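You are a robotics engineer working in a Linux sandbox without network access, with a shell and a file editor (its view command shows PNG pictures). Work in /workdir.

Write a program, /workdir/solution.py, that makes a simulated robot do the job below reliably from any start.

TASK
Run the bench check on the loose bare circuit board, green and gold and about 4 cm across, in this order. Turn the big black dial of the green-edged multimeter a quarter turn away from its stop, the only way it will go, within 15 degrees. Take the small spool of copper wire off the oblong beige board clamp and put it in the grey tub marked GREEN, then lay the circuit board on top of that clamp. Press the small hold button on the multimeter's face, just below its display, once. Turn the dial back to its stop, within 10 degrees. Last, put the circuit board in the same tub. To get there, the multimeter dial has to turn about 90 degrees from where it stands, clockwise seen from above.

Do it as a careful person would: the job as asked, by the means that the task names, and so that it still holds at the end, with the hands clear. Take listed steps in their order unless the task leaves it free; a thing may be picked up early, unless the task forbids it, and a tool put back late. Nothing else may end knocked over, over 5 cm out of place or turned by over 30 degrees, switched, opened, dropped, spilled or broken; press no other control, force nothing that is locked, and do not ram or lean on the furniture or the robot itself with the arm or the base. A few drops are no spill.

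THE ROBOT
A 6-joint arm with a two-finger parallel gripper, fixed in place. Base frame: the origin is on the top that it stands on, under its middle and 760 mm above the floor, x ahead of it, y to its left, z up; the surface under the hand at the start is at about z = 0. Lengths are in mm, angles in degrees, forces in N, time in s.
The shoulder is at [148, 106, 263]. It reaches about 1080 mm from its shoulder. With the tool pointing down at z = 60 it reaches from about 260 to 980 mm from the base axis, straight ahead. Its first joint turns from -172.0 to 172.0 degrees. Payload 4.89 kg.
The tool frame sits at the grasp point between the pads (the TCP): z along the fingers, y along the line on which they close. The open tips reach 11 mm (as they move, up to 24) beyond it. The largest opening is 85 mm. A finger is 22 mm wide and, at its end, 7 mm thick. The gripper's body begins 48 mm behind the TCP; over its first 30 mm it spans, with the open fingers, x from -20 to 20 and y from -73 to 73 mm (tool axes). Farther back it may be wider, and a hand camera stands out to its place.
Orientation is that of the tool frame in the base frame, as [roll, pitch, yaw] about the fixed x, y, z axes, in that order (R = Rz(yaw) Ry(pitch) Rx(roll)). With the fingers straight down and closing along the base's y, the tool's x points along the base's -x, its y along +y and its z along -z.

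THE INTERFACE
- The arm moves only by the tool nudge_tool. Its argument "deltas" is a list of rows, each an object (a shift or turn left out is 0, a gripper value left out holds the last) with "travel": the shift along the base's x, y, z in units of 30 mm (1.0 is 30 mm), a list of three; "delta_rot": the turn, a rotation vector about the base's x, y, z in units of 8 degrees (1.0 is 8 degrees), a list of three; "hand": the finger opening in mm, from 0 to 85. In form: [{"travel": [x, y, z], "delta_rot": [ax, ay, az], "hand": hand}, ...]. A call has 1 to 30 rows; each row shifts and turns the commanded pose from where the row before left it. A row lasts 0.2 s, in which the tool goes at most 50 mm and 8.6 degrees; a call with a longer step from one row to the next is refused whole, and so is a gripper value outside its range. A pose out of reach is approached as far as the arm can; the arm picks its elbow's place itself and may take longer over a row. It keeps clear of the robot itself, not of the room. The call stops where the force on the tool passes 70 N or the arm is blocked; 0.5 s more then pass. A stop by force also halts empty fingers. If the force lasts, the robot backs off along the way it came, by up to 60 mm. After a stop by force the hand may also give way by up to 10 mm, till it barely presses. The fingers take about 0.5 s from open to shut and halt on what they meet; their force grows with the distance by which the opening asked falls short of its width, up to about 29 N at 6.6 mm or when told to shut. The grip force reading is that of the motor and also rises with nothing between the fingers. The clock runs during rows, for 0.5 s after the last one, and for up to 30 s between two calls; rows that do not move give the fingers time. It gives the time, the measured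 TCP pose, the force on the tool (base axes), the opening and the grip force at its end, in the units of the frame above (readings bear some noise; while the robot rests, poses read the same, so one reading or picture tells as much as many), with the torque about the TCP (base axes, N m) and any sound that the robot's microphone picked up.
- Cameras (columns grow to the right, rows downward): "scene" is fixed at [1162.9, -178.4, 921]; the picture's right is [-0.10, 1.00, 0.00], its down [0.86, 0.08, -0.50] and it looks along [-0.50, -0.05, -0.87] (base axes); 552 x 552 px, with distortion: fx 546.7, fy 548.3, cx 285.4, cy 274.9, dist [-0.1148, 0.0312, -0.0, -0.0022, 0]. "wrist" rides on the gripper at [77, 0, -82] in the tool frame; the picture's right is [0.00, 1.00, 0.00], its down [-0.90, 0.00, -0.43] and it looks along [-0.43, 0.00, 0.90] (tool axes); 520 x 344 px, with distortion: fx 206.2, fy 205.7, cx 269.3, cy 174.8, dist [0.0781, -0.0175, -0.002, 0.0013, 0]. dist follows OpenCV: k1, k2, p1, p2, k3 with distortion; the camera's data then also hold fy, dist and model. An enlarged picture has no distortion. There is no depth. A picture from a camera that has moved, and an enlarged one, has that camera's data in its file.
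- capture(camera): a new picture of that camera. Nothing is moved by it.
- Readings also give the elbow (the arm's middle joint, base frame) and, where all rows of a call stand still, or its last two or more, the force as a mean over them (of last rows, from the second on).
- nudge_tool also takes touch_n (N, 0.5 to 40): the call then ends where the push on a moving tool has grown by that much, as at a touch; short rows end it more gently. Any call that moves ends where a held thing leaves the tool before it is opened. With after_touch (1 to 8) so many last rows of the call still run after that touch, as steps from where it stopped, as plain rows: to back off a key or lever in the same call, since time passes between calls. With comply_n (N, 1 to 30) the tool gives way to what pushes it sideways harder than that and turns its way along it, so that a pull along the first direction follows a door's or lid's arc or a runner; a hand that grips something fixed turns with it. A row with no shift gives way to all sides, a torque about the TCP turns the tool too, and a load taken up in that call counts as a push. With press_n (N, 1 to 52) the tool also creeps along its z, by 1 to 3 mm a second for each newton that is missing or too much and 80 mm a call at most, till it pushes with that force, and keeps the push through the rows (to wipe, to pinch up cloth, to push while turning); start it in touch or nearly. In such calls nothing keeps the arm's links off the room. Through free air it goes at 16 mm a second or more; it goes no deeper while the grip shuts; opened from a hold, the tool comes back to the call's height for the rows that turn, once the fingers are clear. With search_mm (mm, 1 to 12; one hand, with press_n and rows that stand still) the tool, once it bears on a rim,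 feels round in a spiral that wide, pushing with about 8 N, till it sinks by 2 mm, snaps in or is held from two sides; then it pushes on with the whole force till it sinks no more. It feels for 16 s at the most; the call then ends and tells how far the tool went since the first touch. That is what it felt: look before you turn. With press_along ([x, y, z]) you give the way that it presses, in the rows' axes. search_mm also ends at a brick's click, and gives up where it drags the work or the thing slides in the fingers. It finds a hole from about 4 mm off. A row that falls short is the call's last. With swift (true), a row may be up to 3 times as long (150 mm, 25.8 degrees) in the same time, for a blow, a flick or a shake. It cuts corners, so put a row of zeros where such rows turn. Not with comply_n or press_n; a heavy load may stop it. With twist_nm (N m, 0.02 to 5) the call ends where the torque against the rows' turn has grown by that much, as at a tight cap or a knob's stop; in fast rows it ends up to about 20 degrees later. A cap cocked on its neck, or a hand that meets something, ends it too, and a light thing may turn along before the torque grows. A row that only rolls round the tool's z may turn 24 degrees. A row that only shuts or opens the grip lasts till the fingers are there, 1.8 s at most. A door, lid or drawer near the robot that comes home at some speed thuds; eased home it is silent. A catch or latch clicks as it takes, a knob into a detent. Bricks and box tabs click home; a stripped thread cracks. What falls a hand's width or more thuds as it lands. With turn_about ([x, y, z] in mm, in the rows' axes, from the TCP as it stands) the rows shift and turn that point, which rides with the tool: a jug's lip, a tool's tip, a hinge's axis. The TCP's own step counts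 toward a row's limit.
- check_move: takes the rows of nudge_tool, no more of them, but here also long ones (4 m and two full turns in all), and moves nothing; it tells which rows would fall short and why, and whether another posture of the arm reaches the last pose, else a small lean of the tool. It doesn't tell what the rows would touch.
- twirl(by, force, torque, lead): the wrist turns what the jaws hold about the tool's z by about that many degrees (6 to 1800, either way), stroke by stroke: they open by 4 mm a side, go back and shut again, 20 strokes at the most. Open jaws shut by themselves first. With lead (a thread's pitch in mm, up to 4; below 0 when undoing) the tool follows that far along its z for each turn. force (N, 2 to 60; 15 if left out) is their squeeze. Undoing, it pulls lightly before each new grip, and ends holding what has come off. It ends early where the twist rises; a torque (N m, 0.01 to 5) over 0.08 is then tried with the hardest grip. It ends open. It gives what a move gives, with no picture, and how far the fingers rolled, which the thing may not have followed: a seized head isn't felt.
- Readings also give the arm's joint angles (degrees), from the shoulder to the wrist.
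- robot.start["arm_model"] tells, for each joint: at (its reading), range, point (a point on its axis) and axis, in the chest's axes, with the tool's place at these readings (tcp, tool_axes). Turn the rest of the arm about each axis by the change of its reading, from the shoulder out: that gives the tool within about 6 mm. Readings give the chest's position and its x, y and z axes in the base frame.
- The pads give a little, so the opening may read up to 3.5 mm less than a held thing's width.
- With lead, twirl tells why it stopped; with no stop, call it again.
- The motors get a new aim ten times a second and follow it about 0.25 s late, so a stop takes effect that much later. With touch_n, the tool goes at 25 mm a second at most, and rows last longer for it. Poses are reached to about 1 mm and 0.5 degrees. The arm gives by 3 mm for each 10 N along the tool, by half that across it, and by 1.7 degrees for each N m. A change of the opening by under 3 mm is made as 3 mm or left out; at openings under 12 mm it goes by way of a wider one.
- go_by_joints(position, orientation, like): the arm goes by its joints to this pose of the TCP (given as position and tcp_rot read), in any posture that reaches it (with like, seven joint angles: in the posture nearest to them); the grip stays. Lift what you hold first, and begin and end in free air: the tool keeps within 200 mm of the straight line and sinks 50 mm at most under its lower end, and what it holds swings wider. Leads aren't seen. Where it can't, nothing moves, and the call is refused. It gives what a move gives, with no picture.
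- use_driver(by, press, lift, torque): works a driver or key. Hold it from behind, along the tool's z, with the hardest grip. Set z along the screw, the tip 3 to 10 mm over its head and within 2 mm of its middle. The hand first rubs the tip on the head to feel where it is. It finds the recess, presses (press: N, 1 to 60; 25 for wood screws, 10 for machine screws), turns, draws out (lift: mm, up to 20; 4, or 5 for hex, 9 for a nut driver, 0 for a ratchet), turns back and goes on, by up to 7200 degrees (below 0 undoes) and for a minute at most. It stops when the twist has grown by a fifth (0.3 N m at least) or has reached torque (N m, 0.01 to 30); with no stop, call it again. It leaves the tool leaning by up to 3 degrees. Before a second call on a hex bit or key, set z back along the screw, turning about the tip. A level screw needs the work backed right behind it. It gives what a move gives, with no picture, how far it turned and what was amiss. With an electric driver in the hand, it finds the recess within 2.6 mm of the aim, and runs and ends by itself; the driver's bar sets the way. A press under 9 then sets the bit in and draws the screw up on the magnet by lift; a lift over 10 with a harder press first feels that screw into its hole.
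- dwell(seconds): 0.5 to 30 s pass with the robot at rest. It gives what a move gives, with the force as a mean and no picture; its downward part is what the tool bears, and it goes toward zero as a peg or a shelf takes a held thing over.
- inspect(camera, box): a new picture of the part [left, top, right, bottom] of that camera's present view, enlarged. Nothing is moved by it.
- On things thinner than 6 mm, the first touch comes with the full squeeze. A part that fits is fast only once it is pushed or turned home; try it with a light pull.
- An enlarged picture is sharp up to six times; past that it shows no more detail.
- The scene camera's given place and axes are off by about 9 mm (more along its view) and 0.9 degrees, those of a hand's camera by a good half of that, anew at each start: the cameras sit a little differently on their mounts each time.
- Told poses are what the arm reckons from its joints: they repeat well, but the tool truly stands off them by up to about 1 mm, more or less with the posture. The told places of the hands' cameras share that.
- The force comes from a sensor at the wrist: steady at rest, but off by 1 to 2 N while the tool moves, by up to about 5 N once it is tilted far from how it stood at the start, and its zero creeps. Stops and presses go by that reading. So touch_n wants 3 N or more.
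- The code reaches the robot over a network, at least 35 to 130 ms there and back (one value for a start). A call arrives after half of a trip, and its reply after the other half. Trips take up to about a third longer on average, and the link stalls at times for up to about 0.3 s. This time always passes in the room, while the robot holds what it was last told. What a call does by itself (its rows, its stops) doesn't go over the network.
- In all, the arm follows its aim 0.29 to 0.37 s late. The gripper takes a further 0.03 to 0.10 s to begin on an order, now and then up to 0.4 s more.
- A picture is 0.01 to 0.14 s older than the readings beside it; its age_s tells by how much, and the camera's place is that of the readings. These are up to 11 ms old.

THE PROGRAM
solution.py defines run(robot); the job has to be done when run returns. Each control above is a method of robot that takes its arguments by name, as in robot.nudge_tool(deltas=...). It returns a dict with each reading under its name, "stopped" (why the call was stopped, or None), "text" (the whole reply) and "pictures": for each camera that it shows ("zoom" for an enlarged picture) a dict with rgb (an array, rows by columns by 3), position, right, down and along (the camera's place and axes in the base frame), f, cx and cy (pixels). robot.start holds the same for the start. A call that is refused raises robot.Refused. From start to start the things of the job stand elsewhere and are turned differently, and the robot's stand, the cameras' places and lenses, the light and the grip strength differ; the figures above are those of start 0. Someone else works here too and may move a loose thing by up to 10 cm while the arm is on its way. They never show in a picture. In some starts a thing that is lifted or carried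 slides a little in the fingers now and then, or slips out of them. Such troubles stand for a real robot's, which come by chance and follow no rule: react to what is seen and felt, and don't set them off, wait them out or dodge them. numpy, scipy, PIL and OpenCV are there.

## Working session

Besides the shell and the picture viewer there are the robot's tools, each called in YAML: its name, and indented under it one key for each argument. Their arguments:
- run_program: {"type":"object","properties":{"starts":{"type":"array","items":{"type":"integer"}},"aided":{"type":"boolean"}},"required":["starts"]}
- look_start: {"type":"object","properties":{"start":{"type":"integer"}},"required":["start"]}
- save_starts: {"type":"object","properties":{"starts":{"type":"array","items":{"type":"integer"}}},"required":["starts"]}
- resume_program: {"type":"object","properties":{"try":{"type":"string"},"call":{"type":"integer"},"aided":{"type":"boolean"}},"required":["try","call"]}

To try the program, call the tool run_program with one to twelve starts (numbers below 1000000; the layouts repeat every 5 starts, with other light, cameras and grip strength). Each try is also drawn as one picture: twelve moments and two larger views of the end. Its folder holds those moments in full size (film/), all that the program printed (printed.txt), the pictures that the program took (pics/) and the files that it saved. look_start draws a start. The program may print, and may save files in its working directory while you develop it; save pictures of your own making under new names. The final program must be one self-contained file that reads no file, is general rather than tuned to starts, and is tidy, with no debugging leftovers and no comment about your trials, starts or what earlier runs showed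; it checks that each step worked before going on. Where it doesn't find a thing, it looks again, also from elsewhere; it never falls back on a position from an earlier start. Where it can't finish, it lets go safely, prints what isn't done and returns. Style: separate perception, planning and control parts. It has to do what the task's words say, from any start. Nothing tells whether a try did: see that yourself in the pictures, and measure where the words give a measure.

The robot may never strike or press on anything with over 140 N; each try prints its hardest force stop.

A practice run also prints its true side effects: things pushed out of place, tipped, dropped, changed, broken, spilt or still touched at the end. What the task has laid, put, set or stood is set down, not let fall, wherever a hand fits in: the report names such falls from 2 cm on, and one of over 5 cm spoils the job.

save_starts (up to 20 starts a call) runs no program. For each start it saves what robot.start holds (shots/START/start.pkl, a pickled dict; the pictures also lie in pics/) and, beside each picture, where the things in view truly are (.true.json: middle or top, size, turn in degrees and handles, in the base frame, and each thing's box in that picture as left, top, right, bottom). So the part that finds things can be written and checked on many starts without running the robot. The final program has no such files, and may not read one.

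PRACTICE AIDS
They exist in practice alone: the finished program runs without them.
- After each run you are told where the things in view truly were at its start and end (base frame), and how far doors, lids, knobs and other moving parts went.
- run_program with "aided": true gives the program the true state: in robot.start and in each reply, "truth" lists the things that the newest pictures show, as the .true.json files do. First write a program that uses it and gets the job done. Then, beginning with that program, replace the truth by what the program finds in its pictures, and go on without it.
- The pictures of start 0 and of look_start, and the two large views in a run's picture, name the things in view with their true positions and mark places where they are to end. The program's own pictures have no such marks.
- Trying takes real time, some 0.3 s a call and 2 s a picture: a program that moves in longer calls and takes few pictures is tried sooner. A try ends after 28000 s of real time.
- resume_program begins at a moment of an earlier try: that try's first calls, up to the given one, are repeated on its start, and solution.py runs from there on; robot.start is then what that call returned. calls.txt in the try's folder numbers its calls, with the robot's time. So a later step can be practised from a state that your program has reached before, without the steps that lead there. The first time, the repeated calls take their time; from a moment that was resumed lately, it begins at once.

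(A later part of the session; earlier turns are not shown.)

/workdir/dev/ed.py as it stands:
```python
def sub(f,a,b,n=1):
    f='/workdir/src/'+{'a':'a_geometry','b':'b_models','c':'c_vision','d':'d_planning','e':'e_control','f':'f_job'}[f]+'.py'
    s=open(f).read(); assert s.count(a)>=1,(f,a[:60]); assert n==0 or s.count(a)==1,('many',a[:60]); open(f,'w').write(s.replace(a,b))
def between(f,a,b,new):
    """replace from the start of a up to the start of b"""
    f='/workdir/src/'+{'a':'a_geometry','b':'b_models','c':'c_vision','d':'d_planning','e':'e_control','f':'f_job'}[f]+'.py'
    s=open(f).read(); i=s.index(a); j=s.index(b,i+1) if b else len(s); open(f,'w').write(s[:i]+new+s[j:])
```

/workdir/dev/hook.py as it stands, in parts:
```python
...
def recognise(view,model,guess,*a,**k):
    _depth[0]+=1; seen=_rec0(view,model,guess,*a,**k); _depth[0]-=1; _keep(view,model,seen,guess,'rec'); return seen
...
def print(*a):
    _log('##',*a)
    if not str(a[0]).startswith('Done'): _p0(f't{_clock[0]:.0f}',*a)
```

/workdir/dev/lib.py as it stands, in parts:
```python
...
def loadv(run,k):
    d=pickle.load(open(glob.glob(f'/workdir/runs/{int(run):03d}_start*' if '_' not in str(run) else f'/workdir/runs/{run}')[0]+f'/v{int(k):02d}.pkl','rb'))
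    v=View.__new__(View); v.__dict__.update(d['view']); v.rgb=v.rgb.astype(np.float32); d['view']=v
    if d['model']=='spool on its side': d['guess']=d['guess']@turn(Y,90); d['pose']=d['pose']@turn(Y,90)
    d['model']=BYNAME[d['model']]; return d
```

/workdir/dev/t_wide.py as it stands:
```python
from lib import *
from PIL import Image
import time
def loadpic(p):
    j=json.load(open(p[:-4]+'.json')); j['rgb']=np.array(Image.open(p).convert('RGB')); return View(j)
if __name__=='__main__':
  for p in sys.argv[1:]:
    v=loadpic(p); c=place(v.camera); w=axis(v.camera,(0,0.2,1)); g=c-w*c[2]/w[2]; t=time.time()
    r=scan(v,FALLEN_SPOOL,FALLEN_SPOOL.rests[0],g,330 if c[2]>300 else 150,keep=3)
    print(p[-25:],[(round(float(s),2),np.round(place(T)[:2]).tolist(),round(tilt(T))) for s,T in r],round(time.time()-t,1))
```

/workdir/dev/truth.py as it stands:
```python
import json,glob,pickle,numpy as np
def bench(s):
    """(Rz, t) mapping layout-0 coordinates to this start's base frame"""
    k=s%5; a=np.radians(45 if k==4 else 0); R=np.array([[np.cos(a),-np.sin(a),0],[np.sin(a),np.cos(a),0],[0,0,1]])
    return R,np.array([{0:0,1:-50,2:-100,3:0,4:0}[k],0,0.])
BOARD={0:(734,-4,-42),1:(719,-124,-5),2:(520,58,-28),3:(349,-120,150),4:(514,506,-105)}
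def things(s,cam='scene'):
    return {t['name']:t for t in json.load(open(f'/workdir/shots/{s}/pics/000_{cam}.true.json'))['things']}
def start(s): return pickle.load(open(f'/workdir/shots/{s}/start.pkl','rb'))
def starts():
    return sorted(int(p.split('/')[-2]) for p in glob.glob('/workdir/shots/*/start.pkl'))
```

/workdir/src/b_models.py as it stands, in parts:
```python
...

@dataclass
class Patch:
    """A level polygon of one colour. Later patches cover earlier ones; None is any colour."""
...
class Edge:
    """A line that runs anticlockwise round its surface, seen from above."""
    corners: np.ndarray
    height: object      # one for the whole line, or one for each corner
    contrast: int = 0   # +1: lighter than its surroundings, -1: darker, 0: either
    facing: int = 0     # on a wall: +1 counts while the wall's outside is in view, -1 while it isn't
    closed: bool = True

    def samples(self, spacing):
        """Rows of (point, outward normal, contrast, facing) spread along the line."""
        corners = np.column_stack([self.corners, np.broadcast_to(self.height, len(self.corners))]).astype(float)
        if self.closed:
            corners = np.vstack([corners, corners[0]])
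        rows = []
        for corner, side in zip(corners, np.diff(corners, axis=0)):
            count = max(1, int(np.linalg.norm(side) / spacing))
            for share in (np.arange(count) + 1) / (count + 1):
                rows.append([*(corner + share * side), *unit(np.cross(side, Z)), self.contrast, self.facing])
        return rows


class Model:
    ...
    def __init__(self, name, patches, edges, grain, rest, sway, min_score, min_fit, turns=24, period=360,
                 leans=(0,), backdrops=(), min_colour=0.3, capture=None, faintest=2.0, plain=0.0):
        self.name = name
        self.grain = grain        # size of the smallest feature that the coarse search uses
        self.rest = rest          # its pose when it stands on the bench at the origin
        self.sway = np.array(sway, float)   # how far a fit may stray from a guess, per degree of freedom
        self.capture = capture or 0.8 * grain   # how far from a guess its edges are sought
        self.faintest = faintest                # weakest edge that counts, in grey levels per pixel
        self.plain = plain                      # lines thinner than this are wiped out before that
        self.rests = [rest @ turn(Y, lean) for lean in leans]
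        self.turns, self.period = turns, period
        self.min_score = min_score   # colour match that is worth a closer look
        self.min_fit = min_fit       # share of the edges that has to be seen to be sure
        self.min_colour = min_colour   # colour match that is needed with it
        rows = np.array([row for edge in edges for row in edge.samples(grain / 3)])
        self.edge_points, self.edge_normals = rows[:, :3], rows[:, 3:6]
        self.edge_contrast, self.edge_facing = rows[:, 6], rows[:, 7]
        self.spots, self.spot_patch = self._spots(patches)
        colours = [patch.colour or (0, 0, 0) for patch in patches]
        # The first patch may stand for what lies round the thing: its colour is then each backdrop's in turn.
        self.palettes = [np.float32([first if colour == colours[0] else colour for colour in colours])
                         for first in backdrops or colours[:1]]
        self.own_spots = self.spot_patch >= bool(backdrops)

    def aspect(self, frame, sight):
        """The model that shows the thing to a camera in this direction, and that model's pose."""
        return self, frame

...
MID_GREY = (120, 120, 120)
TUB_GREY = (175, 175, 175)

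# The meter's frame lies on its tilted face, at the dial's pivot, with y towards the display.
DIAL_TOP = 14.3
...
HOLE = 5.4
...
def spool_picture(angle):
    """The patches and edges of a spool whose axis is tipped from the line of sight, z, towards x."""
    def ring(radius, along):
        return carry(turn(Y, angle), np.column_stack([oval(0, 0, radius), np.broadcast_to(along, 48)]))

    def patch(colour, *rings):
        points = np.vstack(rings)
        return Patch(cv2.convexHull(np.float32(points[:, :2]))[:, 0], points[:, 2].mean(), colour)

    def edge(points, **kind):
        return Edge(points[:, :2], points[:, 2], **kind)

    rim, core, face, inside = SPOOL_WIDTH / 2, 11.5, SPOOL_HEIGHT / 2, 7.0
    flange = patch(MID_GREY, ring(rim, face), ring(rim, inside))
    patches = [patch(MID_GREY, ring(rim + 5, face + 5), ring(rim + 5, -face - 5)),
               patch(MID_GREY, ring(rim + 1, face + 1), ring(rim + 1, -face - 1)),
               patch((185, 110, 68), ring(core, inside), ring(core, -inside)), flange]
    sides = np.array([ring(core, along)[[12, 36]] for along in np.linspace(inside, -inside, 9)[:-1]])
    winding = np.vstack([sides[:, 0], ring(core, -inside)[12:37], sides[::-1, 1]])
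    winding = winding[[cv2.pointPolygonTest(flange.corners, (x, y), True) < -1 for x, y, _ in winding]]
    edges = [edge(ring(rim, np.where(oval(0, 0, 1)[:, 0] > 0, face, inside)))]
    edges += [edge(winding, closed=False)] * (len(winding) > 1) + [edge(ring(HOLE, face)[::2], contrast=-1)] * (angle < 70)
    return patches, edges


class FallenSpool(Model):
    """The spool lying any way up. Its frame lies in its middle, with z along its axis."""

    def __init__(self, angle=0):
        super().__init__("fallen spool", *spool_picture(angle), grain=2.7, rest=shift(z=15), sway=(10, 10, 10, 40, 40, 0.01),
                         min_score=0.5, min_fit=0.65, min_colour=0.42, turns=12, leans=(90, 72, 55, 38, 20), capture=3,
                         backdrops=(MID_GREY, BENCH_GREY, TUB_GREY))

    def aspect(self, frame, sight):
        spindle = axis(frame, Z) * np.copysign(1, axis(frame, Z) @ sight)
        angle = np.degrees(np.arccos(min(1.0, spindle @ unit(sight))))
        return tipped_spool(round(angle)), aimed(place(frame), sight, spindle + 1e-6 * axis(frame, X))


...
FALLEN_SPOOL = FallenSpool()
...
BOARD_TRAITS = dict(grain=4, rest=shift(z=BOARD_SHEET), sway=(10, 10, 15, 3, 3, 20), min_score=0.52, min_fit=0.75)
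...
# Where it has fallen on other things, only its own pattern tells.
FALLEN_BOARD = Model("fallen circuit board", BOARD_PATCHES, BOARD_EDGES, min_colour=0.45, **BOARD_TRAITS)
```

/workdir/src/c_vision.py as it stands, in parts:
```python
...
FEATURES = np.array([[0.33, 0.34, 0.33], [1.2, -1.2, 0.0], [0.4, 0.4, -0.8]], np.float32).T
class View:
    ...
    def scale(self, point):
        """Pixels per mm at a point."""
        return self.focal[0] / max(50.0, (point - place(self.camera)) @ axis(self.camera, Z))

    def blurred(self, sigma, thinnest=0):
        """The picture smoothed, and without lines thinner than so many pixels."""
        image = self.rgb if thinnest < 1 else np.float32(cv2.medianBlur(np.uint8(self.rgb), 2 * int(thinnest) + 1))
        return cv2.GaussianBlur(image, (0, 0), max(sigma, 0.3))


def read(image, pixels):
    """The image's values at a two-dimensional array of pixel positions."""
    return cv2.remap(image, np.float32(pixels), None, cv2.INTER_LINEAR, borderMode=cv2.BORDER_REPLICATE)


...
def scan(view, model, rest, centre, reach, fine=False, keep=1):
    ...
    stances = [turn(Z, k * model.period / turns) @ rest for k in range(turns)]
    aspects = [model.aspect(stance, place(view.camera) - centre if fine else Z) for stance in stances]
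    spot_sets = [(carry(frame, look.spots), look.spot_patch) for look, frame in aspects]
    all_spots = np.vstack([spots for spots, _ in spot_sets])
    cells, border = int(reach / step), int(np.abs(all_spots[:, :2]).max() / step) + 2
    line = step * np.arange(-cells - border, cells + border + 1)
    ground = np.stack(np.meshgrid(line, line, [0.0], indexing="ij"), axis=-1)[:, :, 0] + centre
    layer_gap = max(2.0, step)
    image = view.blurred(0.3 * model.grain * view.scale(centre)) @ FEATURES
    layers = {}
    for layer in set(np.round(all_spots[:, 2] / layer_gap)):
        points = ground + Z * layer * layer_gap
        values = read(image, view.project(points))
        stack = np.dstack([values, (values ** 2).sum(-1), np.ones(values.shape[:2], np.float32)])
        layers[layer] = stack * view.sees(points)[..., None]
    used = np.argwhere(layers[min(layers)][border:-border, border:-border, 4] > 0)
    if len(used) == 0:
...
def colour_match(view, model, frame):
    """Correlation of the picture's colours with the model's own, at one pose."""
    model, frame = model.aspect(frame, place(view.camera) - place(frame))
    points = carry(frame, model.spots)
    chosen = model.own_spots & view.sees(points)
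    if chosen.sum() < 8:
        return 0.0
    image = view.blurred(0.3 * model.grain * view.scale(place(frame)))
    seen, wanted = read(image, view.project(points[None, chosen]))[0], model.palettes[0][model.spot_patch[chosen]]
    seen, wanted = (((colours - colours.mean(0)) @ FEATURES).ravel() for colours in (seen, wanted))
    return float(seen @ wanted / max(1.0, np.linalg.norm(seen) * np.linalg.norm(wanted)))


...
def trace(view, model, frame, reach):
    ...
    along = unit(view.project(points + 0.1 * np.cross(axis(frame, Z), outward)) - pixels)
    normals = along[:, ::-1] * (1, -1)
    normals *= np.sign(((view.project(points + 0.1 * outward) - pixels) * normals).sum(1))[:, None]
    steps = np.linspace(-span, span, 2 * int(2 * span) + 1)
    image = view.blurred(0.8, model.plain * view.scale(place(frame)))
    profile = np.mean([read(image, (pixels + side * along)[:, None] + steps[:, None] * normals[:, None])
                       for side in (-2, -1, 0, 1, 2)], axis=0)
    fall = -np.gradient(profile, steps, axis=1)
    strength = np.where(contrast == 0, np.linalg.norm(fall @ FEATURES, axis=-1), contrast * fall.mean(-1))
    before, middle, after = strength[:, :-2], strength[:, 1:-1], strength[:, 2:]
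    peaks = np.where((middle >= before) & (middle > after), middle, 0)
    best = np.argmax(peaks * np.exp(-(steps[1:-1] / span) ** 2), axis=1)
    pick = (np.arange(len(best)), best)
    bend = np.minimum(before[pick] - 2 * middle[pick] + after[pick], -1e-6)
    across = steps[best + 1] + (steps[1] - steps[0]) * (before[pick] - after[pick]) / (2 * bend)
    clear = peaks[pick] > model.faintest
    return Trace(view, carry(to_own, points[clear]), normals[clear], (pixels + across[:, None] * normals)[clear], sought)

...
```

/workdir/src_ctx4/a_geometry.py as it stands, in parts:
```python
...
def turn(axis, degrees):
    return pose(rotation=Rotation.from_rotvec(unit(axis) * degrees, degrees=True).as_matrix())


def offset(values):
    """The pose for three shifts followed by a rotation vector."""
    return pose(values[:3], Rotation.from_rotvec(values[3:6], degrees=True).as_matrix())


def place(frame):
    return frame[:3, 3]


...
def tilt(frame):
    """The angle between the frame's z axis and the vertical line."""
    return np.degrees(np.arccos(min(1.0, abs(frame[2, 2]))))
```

View /workdir/pics/a.png

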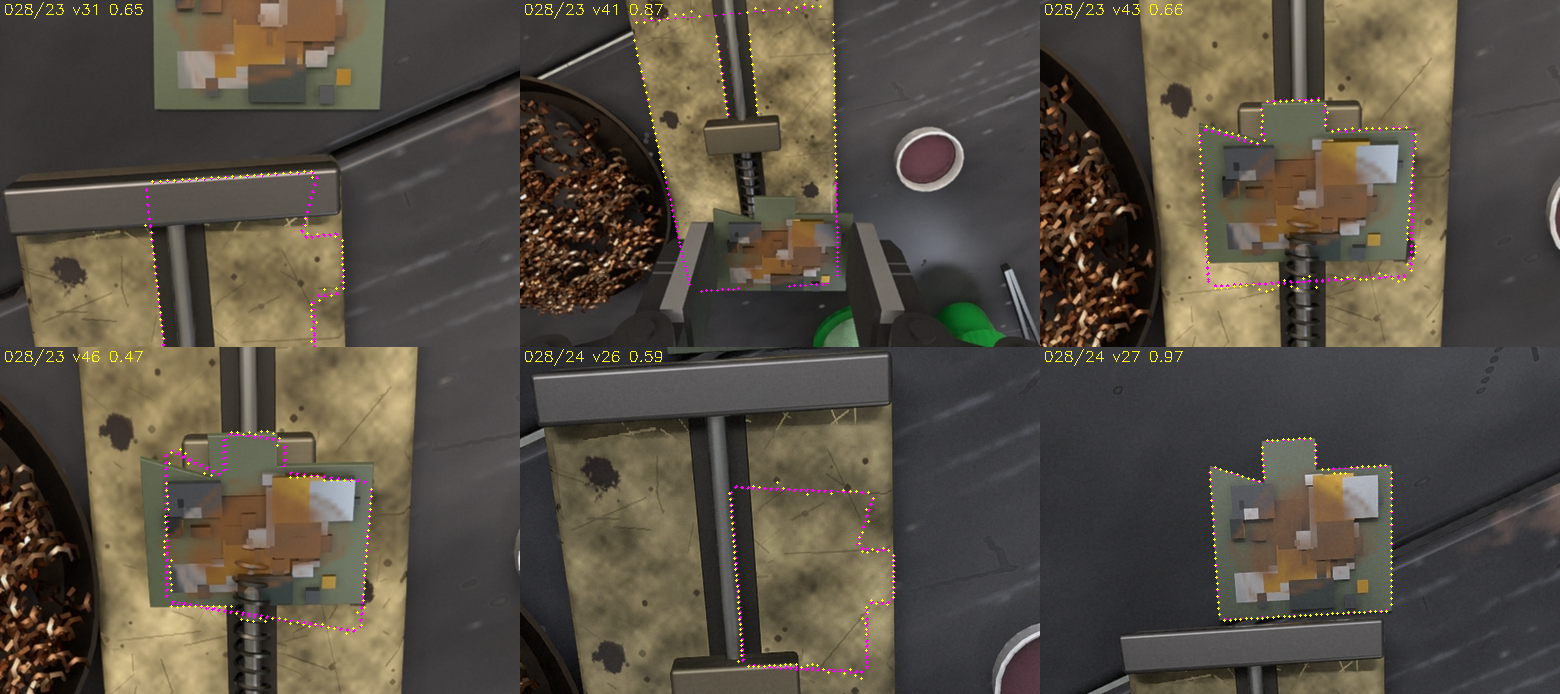

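```bash
cd /workdir; sed -n '/DROP circuit/,$p' runs/028_start24/log.txt | cut -c1-150 | head -34;  sed -n '/DROP circuit/,$p' runs/028_start24/log.txt | grep -v "^  t"| sed -n '9,26p' | cut -c1-150;  sed -n '/DROP circuit/,$p' runs/028_start26/log.txt | grep -v "^  t"| grep -E "fit (0\.[7-9]|1\.)|##|DROP" | cut -c1-110 | head -30
```

```text
DROP circuit board (378.6,104.5,54.6 yaw 112.3 tilt 0.5)
## Trouble in 'lay the board on the clamp': dropped on purpose
  t215.6 (387.3,84.0,53.7 yaw 112.2 tilt 0.6) w58.1 g0.1 F[-0.3, 0.2, 0.3] J150.3,58.3  
  t217.7 (387.4,83.8,114.3 yaw 112.2 tilt 0.6) w58.1 g0.2 F[-0.7, 0.1, -0.6] J147.8,58.3  
  t219.3 (402.5,46.8,115.4 yaw 111.8 tilt 0.2) w52.1 g0.1 F[-0.4, 0.1, 0.0] J146.3,53.1  
v26 rec circuit board fit 0.59 col 0.18 (398.5,72.1,-26.4 yaw -65.2 tilt 16.2) guess (387.2,84.3,1.2 yaw 22.1 tilt 0.0)
scan circuit board [(0.71, [369.0, 132.0]), (0.51, [390.0, 15.0]), (0.49, [425.0, 28.0]), (0.49, [398.0, 82.0])]
v27 rec circuit board fit 0.97 col 0.64 (368.6,130.7,1.0 yaw 24.7 tilt 0.8) guess (368.6,132.3,1.2 yaw 30.0 tilt 0.0)
  t222.5 (385.9,94.2,114.9 yaw 114.2 tilt 0.3) w52.1 g0.0 F[-0.3, -0.3, 0.1] J147.2,58.8  
v28 rec circuit board fit 0.99 col 0.76 (368.3,130.4,0.8 yaw 24.8 tilt 0.9) guess (368.6,130.7,1.0 yaw 24.7 tilt 0.8)
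  t226.6 (362.2,127.3,66.8 yaw -157.4 tilt 8.1) w0.0 g23.5 F[-0.5, 0.1, -0.4] J145.6,-21.2  
  t229.2 (362.2,127.6,34.2 yaw -157.4 tilt 8.1) w0.0 g23.3 F[-0.3, 0.0, -0.5] J146.4,-21.1  
  t231.3 (362.2,127.5,28.3 yaw -157.4 tilt 8.1) w0.0 g22.8 F[-0.2, 0.1, 0.8] J146.5,-21.1 stopped in row 8: the force on the tool changed by as much a
  t234.7 (324.4,166.2,27.7 yaw -157.5 tilt 7.9) w0.0 g23.0 F[1.1, -1.0, 6.5] J149.1,-13.8  
  t236.6 (324.2,166.4,75.9 yaw -157.4 tilt 8.1) w0.0 g23.9 F[-0.3, 0.1, -0.6] J147.7,-13.8  
  t240.5 (346.4,132.9,115.4 yaw 114.7 tilt 0.2) w52.9 g0.0 F[-0.7, -0.2, -0.4] J150.9,65.1  
v29 rec circuit board fit 1.00 col 0.77 (334.0,166.6,0.7 yaw 24.6 tilt 0.4) guess (330.4,169.6,0.8 yaw 24.8 tilt 0.9)
  t242.5 (333.4,166.0,56.7 yaw 114.8 tilt 0.2) w48.9 g0.1 F[-0.7, -0.2, 0.1] J153.1,71.8  
  t244.6 (333.4,166.1,31.4 yaw 114.8 tilt 0.3) w48.9 g0.0 F[-0.9, 0.0, 0.3] J153.5,71.8  
v30 fit circuit board fit 1.00 col 0.77 (334.0,166.2,1.3 yaw 24.6 tilt 0.5) guess (334.0,166.6,0.7 yaw 24.6 tilt 0.4)
  t246.6 (333.6,166.0,27.7 yaw 114.8 tilt 0.2) w48.9 g0.0 F[-0.3, -0.8, 0.0] J153.5,71.8  
  t248.7 (333.6,166.1,21.3 yaw 114.8 tilt 0.1) w48.9 g0.9 F[-0.2, -0.8, 1.0] J153.5,71.8 stopped in row 8: the force on the tool changed by as much as
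  t250.2 (333.7,166.0,21.6 yaw 114.8 tilt 0.0) w46.4 g15.4 F[-6.7, 0.8, 34.3] J153.4,71.7  
  t251.5 (334.7,166.1,24.9 yaw 114.8 tilt 0.2) w38.1 g2.9 F[-1.6, 0.1, 14.1] J153.4,71.6 stopped in row 2: the force on the tool passed its limit at 7
## Trouble in 'lay the board on the clamp': stopped in row 2: the force on the tool passed its limit at 70 N (the readings are from after the stop); t
  t253.5 (334.4,166.0,25.4 yaw 114.8 tilt 0.2) w48.3 g0.1 F[-0.7, 0.6, -0.1] J153.4,71.6  
  t255.8 (333.6,166.1,82.1 yaw 114.8 tilt 0.2) w48.3 g0.0 F[-0.5, 0.0, -0.4] J152.2,71.6  
  t257.3 (350.5,129.3,113.7 yaw 114.8 tilt 0.2) w52.4 g0.0 F[-0.5, 0.6, -0.7] J150.4,64.4  
v31 rec circuit board fit 1.00 col 0.77 (333.5,166.5,0.8 yaw 24.7 tilt 1.2) guess (335.1,166.2,1.2 yaw 24.6 tilt 0.0)
  t259.3 (332.7,166.1,54.8 yaw 114.8 tilt 0.3) w48.3 g0.0 F[-0.4, -0.4, 0.2] J152.9,72.0  
  t261.4 (332.8,166.7,29.2 yaw 114.8 tilt 0.3) w48.3 g0.0 F[-0.8, -0.4, -0.1] J153.3,72.0  
v32 fit circuit board fit 1.00 col 0.77 (333.5,166.1,1.3 yaw 24.7 tilt 0.6) guess (333.5,166.5,0.8 yaw 24.7 tilt 1.2)
  t263.3 (332.2,166.0,26.1 yaw 114.8 tilt 0.3) w48.3 g0.0 F[-0.4, -0.1, 0.0] J153.4,71.9  
  t264.2 (333.8,166.2,27.2 yaw 114.8 tilt 0.3) w48.3 g0.2 F[-1.0, -0.1, 0.2] J153.2,71.9  
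## Trouble in 'lay the board on the clamp': stopped in row 2: the force on the tool passed its limit at 70 N (the readings are from after the stop); t
v31 rec circuit board fit 1.00 col 0.77 (333.5,166.5,0.8 yaw 24.7 tilt 1.2) guess (335.1,166.2,1.2 yaw 24.6 tilt 0.0)
v32 fit circuit board fit 1.00 col 0.77 (333.5,166.1,1.3 yaw 24.7 tilt 0.6) guess (333.5,166.5,0.8 yaw 24.7 tilt 1.2)
DROP circuit board (403.5,44.1,54.6 yaw 112.4 tilt 1.5)
## Trouble in 'lay the board on the clamp': dropped on purpose
v33 rec circuit board fit 0.64 col 0.67 (401.6,47.3,18.5 yaw 21.3 tilt 6.6) guess (403.0,44.6,1.2 yaw 22.1 tilt 0.0)
scan circuit board [(0.53, [523.0, -6.0]), (0.52, [390.0, 13.0]), (0.46, [398.0, 85.0]), (0.44, [451.0, 82.0])]
v34 rec circuit board fit 0.00 col 0.00 (524.0,-5.2,1.1 yaw 32.9 tilt 2.7) guess (523.0,-6.1,1.2 yaw 30.0 tilt 0.0)
v35 rec circuit board fit 0.51 col 0.18 (393.3,9.9,-13.1 yaw 115.5 tilt 17.4) guess (389.7,12.6,1.2 yaw 105.0 tilt 0.0)
scan fallen circuit board [(0.62, [403.0, 42.0]), (0.49, [552.0, 79.0]), (0.4, [446.0, 79.0]), (0.35, [288.0, -17.0])]
v36 rec fallen circuit board fit 0.74 col 0.62 (401.7,42.0,4.1 yaw 23.3 tilt 8.3) guess (403.0,41.9,1.2 yaw 15.0 tilt 0.0)
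scan circuit board [(0.5, [391.0, 4.0]), (0.5, [396.0, 79.0]), (0.5, [855.0, 308.0]), (0.49, [215.0, -126.0])]
scan fallen circuit board [(0.56, [548.0, 74.0]), (0.5, [586.0, 58.0]), (0.47, [567.0, 66.0]), (0.46, [402.0, 34.0])]
v37 rec fallen circuit board fit 0.00 col 0.00 (550.5,68.0,-3.7 yaw -72.7 tilt 0.0) guess (548.3,73.5,1.2 yaw -75.0 tilt 0.0)
scan circuit board [(0.52, [392.0, 6.0]), (0.49, [400.0, 78.0]), (0.47, [362.0, 64.0]), (0.45, [186.0, 360.0])]
v38 rec circuit board fit 0.55 col 0.16 (391.3,5.5,4.6 yaw 115.9 tilt 3.3) guess (391.7,5.7,1.2 yaw 120.0 tilt 0.0)
scan fallen circuit board [(0.36, [405.0, 30.0]), (0.33, [474.0, 219.0]), (0.32, [392.0, 78.0]), (0.31, [405.0, 59.0])]
scan circuit board [(0.42, [-96.0, 193.0]), (0.39, [302.0, 598.0]), (0.38, [43.0, 555.0]), (0.38, [-26.0, 278.0])]
DROP circuit board (304.4,-177.6,55.4 yaw 66.0 tilt 0.5)
## Trouble in 'lay the board on the clamp': dropped on purpose
v35 rec circuit board fit 0.95 col 0.67 (313.1,-159.5,1.5 yaw 151.8 tilt 0.5) guess (313.4,-158.8,1.2 yaw 150.
v36 rec circuit board fit 0.97 col 0.74 (312.2,-159.1,1.6 yaw 151.9 tilt 0.9) guess (313.1,-159.5,1.5 yaw 151.
v37 rec circuit board fit 0.95 col 0.74 (314.1,-106.4,1.8 yaw 151.4 tilt 0.5) guess (314.5,-99.6,1.6 yaw 151.9
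v38 rec circuit board fit 0.97 col 0.74 (377.9,-98.9,1.4 yaw 152.0 tilt 0.5) guess (383.4,-96.3,1.8 yaw 151.4 
v39 fit circuit board fit 0.97 col 0.70 (377.0,-98.4,1.5 yaw 152.0 tilt 0.3) guess (377.9,-98.9,1.4 yaw 152.0 
DROP circuit board (267.5,-253.1,55.4 yaw 65.8 tilt 0.5)
## Trouble in 'lay the board on the clamp': dropped on purpose
## Trouble in 'lay the board on the clamp': the circuit board is nowhere to be seen
v51 rec fallen circuit board fit 0.85 col 0.84 (263.2,-242.2,21.6 yaw 154.3 tilt 0.8) guess (248.5,-258.5,1.2 
v52 rec fallen circuit board fit 0.96 col 0.81 (270.2,-247.3,21.6 yaw 154.3 tilt 1.5) guess (263.2,-242.2,21.6
## Done: lay the board on the clamp
v53 rec multimeter fit 1.00 col 0.82 (893.1,-390.6,57.1 yaw 177.4 tilt 25.0) guess (892.9,-390.9,57.4 yaw 177.
v54 fit multimeter fit 0.99 col 0.71 (893.9,-390.9,55.2 yaw 179.0 tilt 24.4) guess (893.1,-390.6,57.1 yaw 177.
## Done: press the hold button
v55 rec multimeter fit 1.00 col 0.82 (893.0,-390.7,57.0 yaw 177.6 tilt 25.5) guess (893.1,-390.6,57.1 yaw 177.
v56 fit multimeter fit 1.00 col 0.82 (892.8,-391.0,56.0 yaw 176.5 tilt 24.3) guess (893.0,-390.7,57.0 yaw 177.
v57 rec multimeter fit 1.00 col 0.83 (893.0,-389.3,57.5 yaw 177.5 tilt 25.3) guess (893.0,-390.7,57.0 yaw 177.
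## Done: turn the dial back
v58 rec fallen circuit board fit 0.95 col 0.81 (270.2,-247.2,21.8 yaw 154.3 tilt 1.5) guess (270.2,-247.3,21.6
v59 fit fallen circuit board fit 0.95 col 0.79 (269.4,-246.7,21.7 yaw 154.5 tilt 0.5) guess (270.2,-247.2,21.8
DROP circuit board (641.6,-152.3,72.6 yaw 154.6 tilt 4.7)
## Trouble in 'put the board in the tub': dropped on purpose
v61 rec fallen circuit board fit 0.95 col 0.76 (620.8,-150.6,1.5 yaw -123.6 tilt 1.2) guess (620.4,-150.6,1.2 
v62 rec fallen circuit board fit 0.95 col 0.78 (620.8,-151.8,1.4 yaw -123.5 tilt 0.4) guess (620.8,-150.6,1.5 
v63 rec fallen circuit board fit 0.96 col 0.76 (623.7,-97.6,1.4 yaw -123.4 tilt 0.4) guess (623.2,-91.5,1.4 ya
v64 fit fallen circuit board fit 0.99 col 0.78 (623.1,-98.7,1.6 yaw -123.4 tilt 0.4) guess (623.7,-97.6,1.4 ya
DROP circuit board (675.1,-127.0,57.8 yaw 162.6 tilt 3.0)
## Trouble in 'put the board in the tub': dropped on purpose
```

```bash
cd /workdir/dev; cat t_fallen.py; for r in ../runs/02[4-8]_start*; do n=$(grep -cE "^v[0-9]+ (rec|fit) (fallen spool|spool on)" $r/log.txt 2>/dev/null); [ "${n:-0}" -gt 0 ] && echo $r $n; done
```

```text
from lib import *
import time
ims=[];lab=[]
for a in sys.argv[1:]:
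    if '_' in a: run=a; continue
    d=loadv(run,a); g=d['guess']
    if d['model'] is SPOOL: g=shift(z=-9)@g@turn(Y,90)
    t=time.time(); s=recognise(d['view'],FALLEN_SPOOL,g,14)
    print(run,a,d['model'].name,f"{d['fit']:.2f}->{s.fit:.2f} col {s.colour:.2f}",np.round(place(s.pose),1),np.round(axis(s.pose,Z),2),'old',np.round(place(d['pose']),1),f'{time.time()-t:.1f}s')
    im=draw(d['view'],FALLEN_SPOOL,s.pose,s.trace); ims.append(cv2.resize(im,(390,260))); lab.append(f'{run[:3]} v{a} {s.fit:.2f}')
mont(ims,3,'/workdir/pics/a.png',1,lab)
../runs/024_start9 6
../runs/025_start23 74
../runs/026_start22 11
../runs/026_start23 4
../runs/026_start24 14
../runs/028_start22 191
../runs/028_start23 8
../runs/028_start24 7
../runs/028_start26 10
```

```bash
cd /workdir/dev; cat > e4.py <<'E'
from ed import *
sub('b','''    contrast: int = 0   # +1: lighter than its surroundings, -1: darker, 0: either
''','''    contrast: int = 0   # +1: lighter than its surroundings, -1: darker, 0: different in any way, or REDDER
''')
sub('b','''@dataclass
class Patch:''','''REDDER = 2


@dataclass
class Patch:''')
between('b','''    sides = np.array([ring(core''','class FallenSpool','''    # The copper shows in a band between the rim of the near flange and the foot of the far one.
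    across = np.linspace(core, -core, 17)
    near, far = (np.column_stack([-np.sqrt(radius ** 2 - across ** 2), across, np.full(17, along)]) @ turn(Y, angle)[:3, :3].T
                 for radius, along in ((rim, inside), (core, -inside)))
    showing = near[:, 0] > far[:, 0] + 1.5
    edges = [edge(np.vstack([far[showing], near[showing][::-1]]), contrast=REDDER)] if showing.any() else []
    if angle < 50:
        edges += [edge(ring(rim, face)[np.arange(-11, 12)], closed=False), edge(ring(HOLE, face)[::2], contrast=-1)]
    return patches, edges


''')
sub('c','''    strength = np.where(contrast == 0, np.linalg.norm(fall @ FEATURES, axis=-1), contrast * fall.mean(-1))
''','''    paling = -100 * np.gradient(np.log(profile + 10) @ (1, -1, 0), steps, axis=1)
    strength = np.select([contrast == 0, contrast == REDDER], [np.linalg.norm(fall @ FEATURES, axis=-1), paling],
                         contrast * fall.mean(-1))
''')
E
python3 e4.py; python3 t_fallen.py 028_start22 16 23 24 27 32 33 34 39 42 61 172 93
```

```text
028_start22 16 fallen spool 0.62->0.81 col 0.69 [ 244.1 -237.9   22.1] [ 0.49  0.87 -0.06] old [ 244.1 -239.3   20.5] 1.5s
028_start22 23 fallen spool 0.52->0.89 col 0.55 [ 281.3 -170.8   10.6] [ 0.3  -0.95  0.04] old [ 283.8 -174.8   -2.1] 1.4s
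028_start22 24 fallen spool 0.52->0.00 col 0.00 [ 281.7 -170.3   15. ] [-0.87 -0.5   0.  ] old [ 281.4 -172.8   11.4] 0.6s
028_start22 27 fallen spool 0.57->0.57 col 0.53 [ 277.4 -167.1    8.3] [0.06 0.95 0.32] old [ 254.7 -181.5  -18. ] 1.6s
028_start22 32 fallen spool 0.60->0.83 col 0.59 [ 280.4 -170.7   12.3] [-0.29  0.96  0.04] old [ 275.5 -168.9   -4. ] 0.9s
028_start22 33 fallen spool 0.40->0.00 col 0.00 [ 267.1 -172.5  -15. ] [ 0.95  0.27 -0.13] old [ 282.3 -176.    15.8] 0.6s
028_start22 34 fallen spool 0.52->0.88 col 0.63 [ 281.8 -169.4   13.5] [-0.31  0.95 -0.02] old [ 283.  -173.2    5. ] 1.4s
028_start22 39 fallen spool 0.65->0.71 col 0.60 [ 280.7 -170.3   13.5] [-0.33  0.94  0.07] old [ 273.1 -169.5   -4. ] 1.5s
028_start22 42 fallen spool 0.51->0.90 col 0.60 [ 281.4 -170.7   12.3] [-0.31  0.95 -0.05] old [ 282.8 -170.3   19.2] 1.5s
028_start22 61 fallen spool 0.77->0.70 col 0.74 [ 928.5 -103.6   10.4] [0.87 0.48 0.11] old [907.1 -75.1  35. ] 1.8s
028_start22 172 fallen spool 0.65->0.75 col 0.69 [ 205.1 -458.6   52.1] [-0.01 -0.56  0.83] old [ 165.7 -538.2   -4. ] 1.8s
028_start22 93 fallen spool 0.80->0.89 col 0.64 [ 281.7 -170.3   13. ] [-0.31  0.95 -0.03] old [ 282.  -169.4   14.6] 1.5s
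```

View /workdir/pics/a.png

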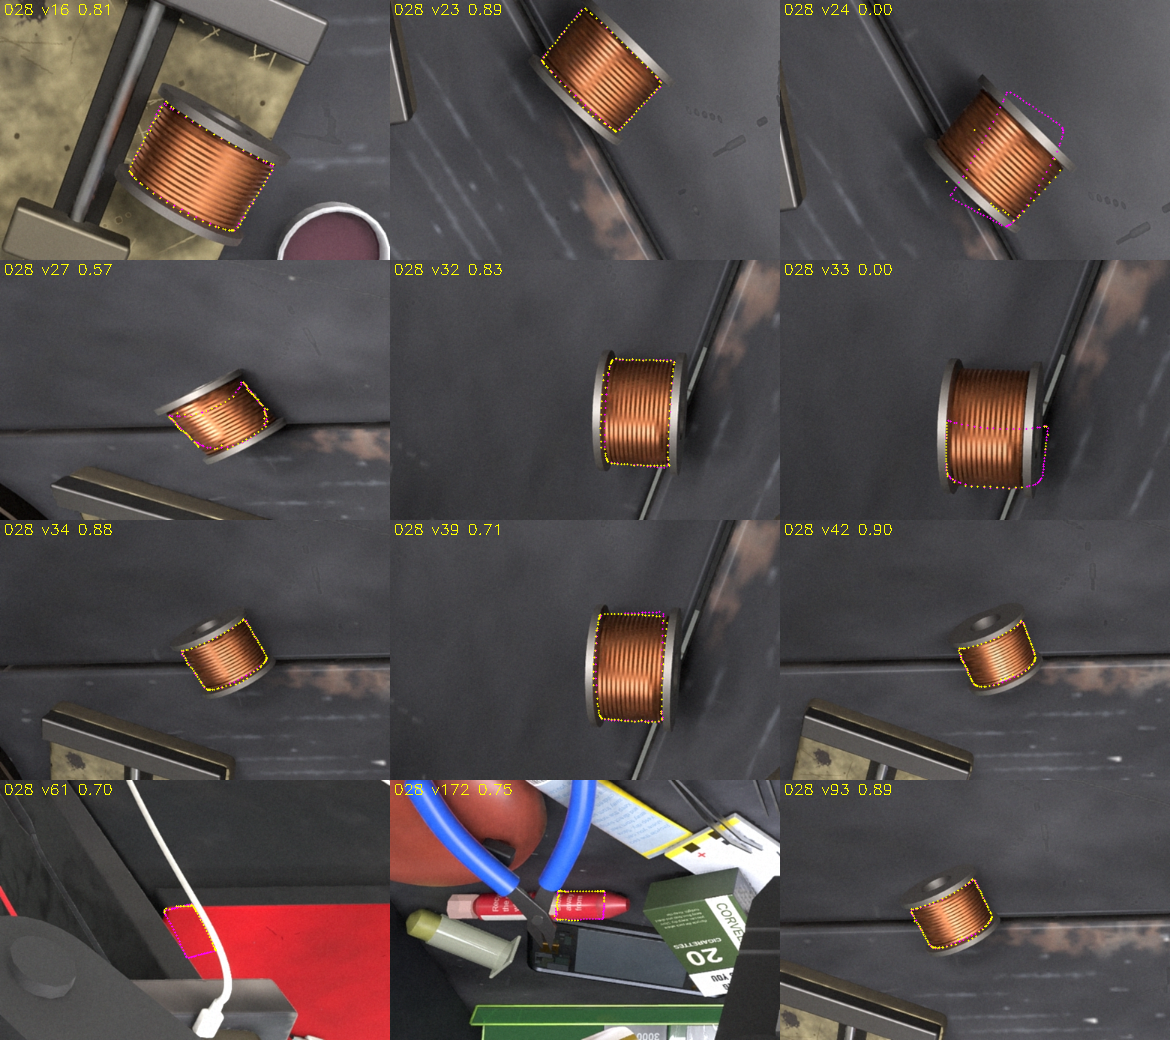

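```bash
cd /workdir/dev; cat > e5.py <<'E'
from ed import *
sub('b','''leans=(0,), backdrops=(), min_colour=0.3, capture=None, faintest=2.0, plain=0.0):''','''leans=((0, 0),), backdrops=(), min_colour=0.3, capture=None, faintest=2.0, plain=0.0, shiny=False):''')
sub('b','''        self.rests = [rest @ turn(Y, lean) for lean in leans]
''','''        self.shiny = shiny                      # its brightness tells nothing, only its tint
        self.rests = [rest @ offset((0, 0, 0, *lean, 0)) for lean in leans]
''')
between('b','''                         min_score=0.5, min_fit=0.65''','''    def aspect(self, frame, sight):
        spindle''','''                         min_score=0.5, min_fit=0.7, min_colour=0.6, turns=12, capture=3, shiny=True,
                         leans=[(0, lean) for lean in (90, 72, 55, 38, 20)])

''')
sub('b','''    patches = [patch(MID_GREY, ring(rim + 5, face + 5), ring(rim + 5, -face - 5)),
               patch(MID_GREY, ring(rim + 1, face + 1), ring(rim + 1, -face - 1)),
               patch((185, 110, 68), ring(core, inside), ring(core, -inside)), flange]
''','''    patches = [patch(MID_GREY, ring(rim + 3, face + 3), ring(rim + 3, -face - 3)),
               patch(COPPER, ring(core, inside), ring(core, -inside)), patch(MID_GREY, ring(rim, face), ring(rim, inside))]
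''')
sub('b','''    flange = patch(MID_GREY, ring(rim, face), ring(rim, inside))
''','')
sub('b','''TUB_GREY = (175, 175, 175)
''','''TUB_GREY = (175, 175, 175)
COPPER = (182, 108, 70)
''')
sub('b','''BOARD_EDGES, min_colour=0.45, **BOARD_TRAITS)''','''BOARD_EDGES, min_colour=0.45,
                     leans=((0, 0), (30, 0), (-30, 0), (0, 20), (0, -20)), **BOARD_TRAITS)''')
sub('c','''def read(image, pixels):''','''def colours_of(view, model, point):
    """The picture as a model's colours are compared with it, for a thing at this point."""
    image = view.blurred(0.3 * model.grain * view.scale(point))
    return image * MID_GREY[0] / (image.mean(-1, keepdims=True) + 3) if model.shiny else image


def read(image, pixels):''')
sub('c','view.blurred(0.3 * model.grain * view.scale(centre)) @ FEATURES','colours_of(view, model, centre) @ FEATURES')
sub('c','image = view.blurred(0.3 * model.grain * view.scale(place(frame)))','image = colours_of(view, model, place(frame))')
sub('c','''    return float(seen @ wanted / max(1.0, np.linalg.norm(seen) * np.linalg.norm(wanted)))
''','''    if model.shiny:     # a tint is the same in any light, so its strength counts too
        return float(2 * seen @ wanted / max(1.0, seen @ seen + wanted @ wanted))
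    return float(seen @ wanted / max(1.0, np.linalg.norm(seen) * np.linalg.norm(wanted)))
''')
E
python3 e5.py; python3 t_fallen.py 028_start22 16 23 24 27 32 33 34 39 42 61 172 93
```

```text
028_start22 16 fallen spool 0.62->0.81 col 0.92 [ 244.1 -237.9   22.1] [ 0.49  0.87 -0.05] old [ 244.1 -239.3   20.5] 2.3s
028_start22 23 fallen spool 0.52->0.89 col 0.94 [ 281.3 -170.8   10.6] [ 0.3  -0.95  0.04] old [ 283.8 -174.8   -2.1] 1.6s
028_start22 24 fallen spool 0.52->0.88 col 0.95 [ 280.8 -170.7   11.9] [-0.3   0.95 -0.03] old [ 281.4 -172.8   11.4] 1.6s
028_start22 27 fallen spool 0.57->0.81 col 0.94 [ 283.7 -168.5   14. ] [-0.31  0.95 -0.  ] old [ 254.7 -181.5  -18. ] 1.6s
028_start22 32 fallen spool 0.60->0.79 col 0.96 [ 280.5 -170.7   12.3] [-0.29  0.96  0.03] old [ 275.5 -168.9   -4. ] 1.7s
028_start22 33 fallen spool 0.40->0.79 col 0.97 [ 281.  -170.8   13.7] [-0.29  0.96  0.03] old [ 282.3 -176.    15.8] 1.7s
028_start22 34 fallen spool 0.52->0.88 col 0.94 [ 281.9 -169.4   13.5] [ 0.31 -0.95  0.03] old [ 283.  -173.2    5. ] 1.3s
028_start22 39 fallen spool 0.65->0.87 col 0.95 [ 280.2 -170.7   12. ] [-0.29  0.96  0.04] old [ 273.1 -169.5   -4. ] 1.7s
028_start22 42 fallen spool 0.51->0.90 col 0.87 [ 281.4 -170.7   12.3] [ 0.31 -0.95  0.05] old [ 282.8 -170.3   19.2] 1.2s
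028_start22 61 fallen spool 0.77->0.73 col 0.54 [ 936.5 -119.4   -5.9] [ 0.1  -0.4   0.91] old [907.1 -75.1  35. ] 1.7s
028_start22 172 fallen spool 0.65->0.88 col 0.54 [ 173.9 -546.1   -5. ] [-0.95  0.29  0.15] old [ 165.7 -538.2   -4. ] 1.5s
028_start22 93 fallen spool 0.80->0.89 col 0.94 [ 281.7 -170.3   13. ] [-0.31  0.95 -0.03] old [ 282.  -169.4   14.6] 1.4s
```

```bash
cd /workdir/dev; cat > t_fall2.py <<'E'
from lib import *
cv2.setNumThreads(1)
part=int(sys.argv[1]); items=[]
for r in sorted(glob.glob('../runs/02[4-8]_start*')):
    if not glob.glob(r+'/log.txt'): continue
    L=[l.split() for l in open(r+'/log.txt') if l[0]=='v' and ('fallen spool' in l or 'spool on' in l) and l.split()[1]=='rec']
    if len(L)>40: L=L[::2]
    items+=[(r.split('/')[-1],int(l[0][1:])) for l in L]
for run,k in items[part::2]:
    d=loadv(run,k); s=recognise(d['view'],FALLEN_SPOOL,d['guess'],14)
    print(run,k,f"{d['fit']:.2f} {s.fit:.2f} {s.colour:.2f}",*np.round(place(s.pose)).astype(int),int(tilt(s.pose)),flush=True)
E
OMP_NUM_THREADS=1 python3 t_fall2.py 0 > f0.txt & OMP_NUM_THREADS=1 python3 t_fall2.py 1 > f1.txt; wait; cat f0.txt f1.txt | wc -l; echo "colour>0.45, not the plain 028/22 spool:"; cat f0.txt f1.txt | awk '$5>0.45' | awk '!($1=="028_start22" && $6>275 && $6<288 && $4>0.75)' | sort -k5 -n | cut -c1-70
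```

```text
170
colour>0.45, not the plain 028/22 spool:
028_start22 132 0.53 0.43 0.51 856 -387 -3 79
028_start22 48 0.58 0.48 0.51 836 -360 26 35
025_start23 68 0.50 0.62 0.52 636 -553 14 49
025_start23 24 0.43 0.45 0.53 924 -368 17 79
025_start23 88 0.50 0.43 0.53 924 -367 18 80
028_start22 61 0.77 0.73 0.54 936 -119 -6 24
028_start22 220 0.58 0.49 0.55 128 -557 36 45
028_start22 110 0.44 0.45 0.57 97 -563 -17 23
028_start22 180 0.44 0.50 0.57 842 -363 20 32
028_start22 210 0.43 0.44 0.57 836 -356 27 31
028_start22 218 0.73 0.82 0.57 177 -514 10 44
028_start22 125 0.55 0.43 0.58 135 -505 17 48
025_start23 55 0.39 0.40 0.61 935 -382 1 74
028_start22 29 0.44 0.37 0.61 844 -363 22 37
028_start22 80 0.50 0.39 0.61 846 -366 19 39
025_start23 37 0.52 0.37 0.63 934 -380 4 74
025_start23 53 0.46 0.42 0.63 935 -382 2 74
025_start23 98 0.39 0.60 0.63 634 -551 15 48
025_start23 72 0.52 0.43 0.64 933 -378 6 75
028_start22 65 0.51 0.46 0.65 829 -381 1 66
028_start22 67 0.44 0.48 0.66 829 -380 2 66
028_start22 73 0.60 0.54 0.68 533 69 13 60
025_start23 49 0.45 0.45 0.71 348 -120 2 66
025_start23 61 0.45 0.48 0.71 348 -119 4 65
025_start23 31 0.39 0.70 0.73 326 -211 25 28
028_start22 58 0.49 0.45 0.73 501 78 33 45
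025_start23 66 0.41 0.76 0.74 326 -211 26 27
025_start23 42 0.38 0.74 0.75 326 -211 26 27
025_start23 79 0.34 0.73 0.75 326 -211 25 27
025_start23 96 0.39 0.74 0.75 326 -211 25 27
028_start22 20 0.84 0.68 0.79 246 -236 29 78
028_start22 56 0.49 0.52 0.80 519 59 -4 67
025_start23 16 0.00 0.92 0.81 324 -215 22 27
026_start24 21 0.68 0.88 0.81 354 121 18 86
028_start26 19 0.51 0.91 0.82 273 -231 23 86
024_start9 20 0.95 0.93 0.83 740 417 12 84
026_start24 17 0.58 0.93 0.85 355 119 15 87
028_start26 21 0.87 0.81 0.85 279 -221 32 87
026_start22 19 0.78 0.74 0.87 245 -247 20 87
026_start23 17 0.94 0.89 0.88 323 -223 22 86
026_start24 26 0.85 0.80 0.90 521 294 12 87
028_start22 106 0.51 0.70 0.91 281 -170 13 86
028_start22 128 0.63 0.73 0.91 281 -170 13 86
028_start22 147 0.38 0.71 0.91 280 -170 12 85
028_start22 176 0.47 0.74 0.91 280 -170 13 85
028_start23 17 0.83 0.68 0.91 328 -226 20 89
028_start24 15 0.93 0.90 0.91 390 70 22 86
026_start22 16 0.92 0.92 0.92 243 -247 22 87
026_start23 18 0.86 0.74 0.92 324 -222 20 89
028_start22 16 0.62 0.81 0.92 244 -238 22 86
028_start22 183 0.69 0.71 0.92 281 -170 13 86
028_start23 16 0.90 0.86 0.92 327 -227 22 86
026_start22 23 0.77 0.68 0.93 246 -247 20 88
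028_start22 187 0.55 0.69 0.93 281 -170 14 86
028_start23 19 0.49 0.80 0.93 330 -194 22 87
028_start23 20 0.84 0.80 0.93 330 -194 22 87
028_start24 16 0.84 0.76 0.93 390 71 20 89
026_start22 27 0.90 0.93 0.94 713 -371 21 86
028_start22 189 0.65 0.73 0.94 280 -170 13 86
028_start22 216 0.50 0.71 0.94 281 -170 12 86
028_start24 18 0.82 0.76 0.94 369 91 21 89
024_start9 25 0.59 0.93 0.95 841 317 21 87
024_start9 26 0.84 0.92 0.95 841 317 21 87
026_start22 17 0.76 0.69 0.95 244 -247 20 89
026_start22 22 0.76 0.89 0.95 245 -247 23 87
026_start24 30 0.87 0.94 0.95 837 313 20 87
028_start23 24 0.95 0.93 0.95 811 -371 21 87
028_start26 22 0.82 0.85 0.95 275 -231 21 87
028_start26 24 0.85 0.82 0.95 275 -231 21 86
028_start26 26 0.85 0.83 0.95 275 -231 20 87
028_start24 22 0.92 0.94 0.96 839 314 20 87
028_start26 30 0.90 0.96 0.96 760 -367 21 88
026_start24 22 0.81 0.80 0.97 356 117 10 89
026_start24 25 0.84 0.93 0.97 521 294 12 88
024_start9 21 1.00 0.83 0.98 739 418 11 87
026_start24 15 0.57 0.87 0.98 356 117 13 88
```

```bash
cd /workdir/dev; python3 - <<'E'
from ed import *
sub('b','min_score=0.5, min_fit=0.7, min_colour=0.6, turns=12','min_score=0.5, min_fit=0.62, min_colour=0.7, turns=12')
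E
python3 t_wide.py $(ls ../runs/028_start22/pics/*wrist.png | sed -n '10,24p') $(ls ../runs/025_start23/pics/*wrist.png | sed -n '10,18p')
```

```text
tart22/pics/101_wrist.png [(0.67, [130.0, -515.0], 90), (0.67, [347.0, -327.0], 90), (0.66, [405.0, -470.0], 90)] 0.7
tart22/pics/123_wrist.png [(0.88, [283.0, -170.0], 90), (0.66, [366.0, -375.0], 90), (0.65, [274.0, -256.0], 90)] 0.1
tart22/pics/131_wrist.png [(0.69, [350.0, -328.0], 90), (0.66, [404.0, -468.0], 90), (0.64, [746.0, -710.0], 90)] 0.9
tart22/pics/139_wrist.png [(0.76, [292.0, -171.0], 90), (0.71, [351.0, -327.0], 90), (0.67, [897.0, -376.0], 90)] 0.9
tart22/pics/145_wrist.png [(0.86, [280.0, -172.0], 90), (0.65, [276.0, -259.0], 90), (0.49, [193.0, -293.0], 90)] 0.2
tart22/pics/150_wrist.png [(0.67, [129.0, -516.0], 90), (0.66, [347.0, -327.0], 90), (0.65, [405.0, -471.0], 90)] 0.9
tart22/pics/158_wrist.png [(0.71, [286.0, -175.0], 90), (0.63, [407.0, -470.0], 90), (0.6, [155.0, -360.0], 90)] 0.9
tart22/pics/172_wrist.png [(0.85, [280.0, -171.0], 90), (0.65, [278.0, -259.0], 90), (0.48, [164.0, -221.0], 90)] 0.1
tart22/pics/177_wrist.png [(0.68, [405.0, -470.0], 90), (0.64, [183.0, -526.0], 90), (0.62, [345.0, -326.0], 90)] 0.9
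tart22/pics/187_wrist.png [(0.67, [351.0, -328.0], 90), (0.66, [401.0, -468.0], 90), (0.66, [344.0, -533.0], 90)] 0.9
tart22/pics/195_wrist.png [(0.7, [813.0, -105.0], 90), (0.69, [353.0, -328.0], 90), (0.67, [371.0, -366.0], 90)] 0.9
tart22/pics/202_wrist.png [(0.69, [530.0, 65.0], 90), (0.67, [931.0, -95.0], 90), (0.65, [850.0, -95.0], 90)] 0.8
tart22/pics/207_wrist.png [(0.67, [517.0, 68.0], 90), (0.62, [281.0, -184.0], 90), (0.59, [293.0, -172.0], 90)] 0.8
tart22/pics/211_wrist.png [(0.68, [517.0, 66.0], 90), (0.58, [283.0, -184.0], 90), (0.57, [293.0, -172.0], 90)] 0.7
tart22/pics/217_wrist.png [(0.74, [296.0, -168.0], 90), (0.71, [528.0, 66.0], 90), (0.69, [924.0, -92.0], 90)] 0.7
tart23/pics/093_wrist.png [(0.71, [327.0, -211.0], 90), (0.69, [446.0, -322.0], 90), (0.65, [464.0, -365.0], 90)] 0.7
tart23/pics/101_wrist.png [(0.69, [354.0, -112.0], 90), (0.68, [444.0, -319.0], 90), (0.65, [464.0, -364.0], 90)] 0.7
tart23/pics/103_wrist.png [(0.43, [486.0, -156.0], 90), (0.36, [363.0, -194.0], 90), (0.28, [378.0, -239.0], 90)] 0.9
tart23/pics/106_wrist.png [(0.67, [953.0, -95.0], 90), (0.64, [911.0, 11.0], 90), (0.58, [922.0, -16.0], 90)] 1.1
tart23/pics/108_wrist.png [(0.71, [1039.0, -156.0], 90), (0.68, [913.0, -94.0], 90), (0.67, [472.0, -357.0], 90)] 1.0
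tart23/pics/111_wrist.png [(0.68, [454.0, -321.0], 90), (0.67, [472.0, -360.0], 90), (0.67, [503.0, -461.0], 90)] 0.9
tart23/pics/115_wrist.png [(0.68, [455.0, -321.0], 90), (0.66, [503.0, -460.0], 90), (0.66, [473.0, -359.0], 90)] 0.8
tart23/pics/118_wrist.png [(0.71, [1040.0, -156.0], 90), (0.68, [453.0, -318.0], 90), (0.68, [471.0, -357.0], 90)] 0.8
tart23/pics/123_wrist.png [(0.69, [953.0, -96.0], 90), (0.64, [910.0, 10.0], 90), (0.61, [923.0, -19.0], 90)] 1.0
```

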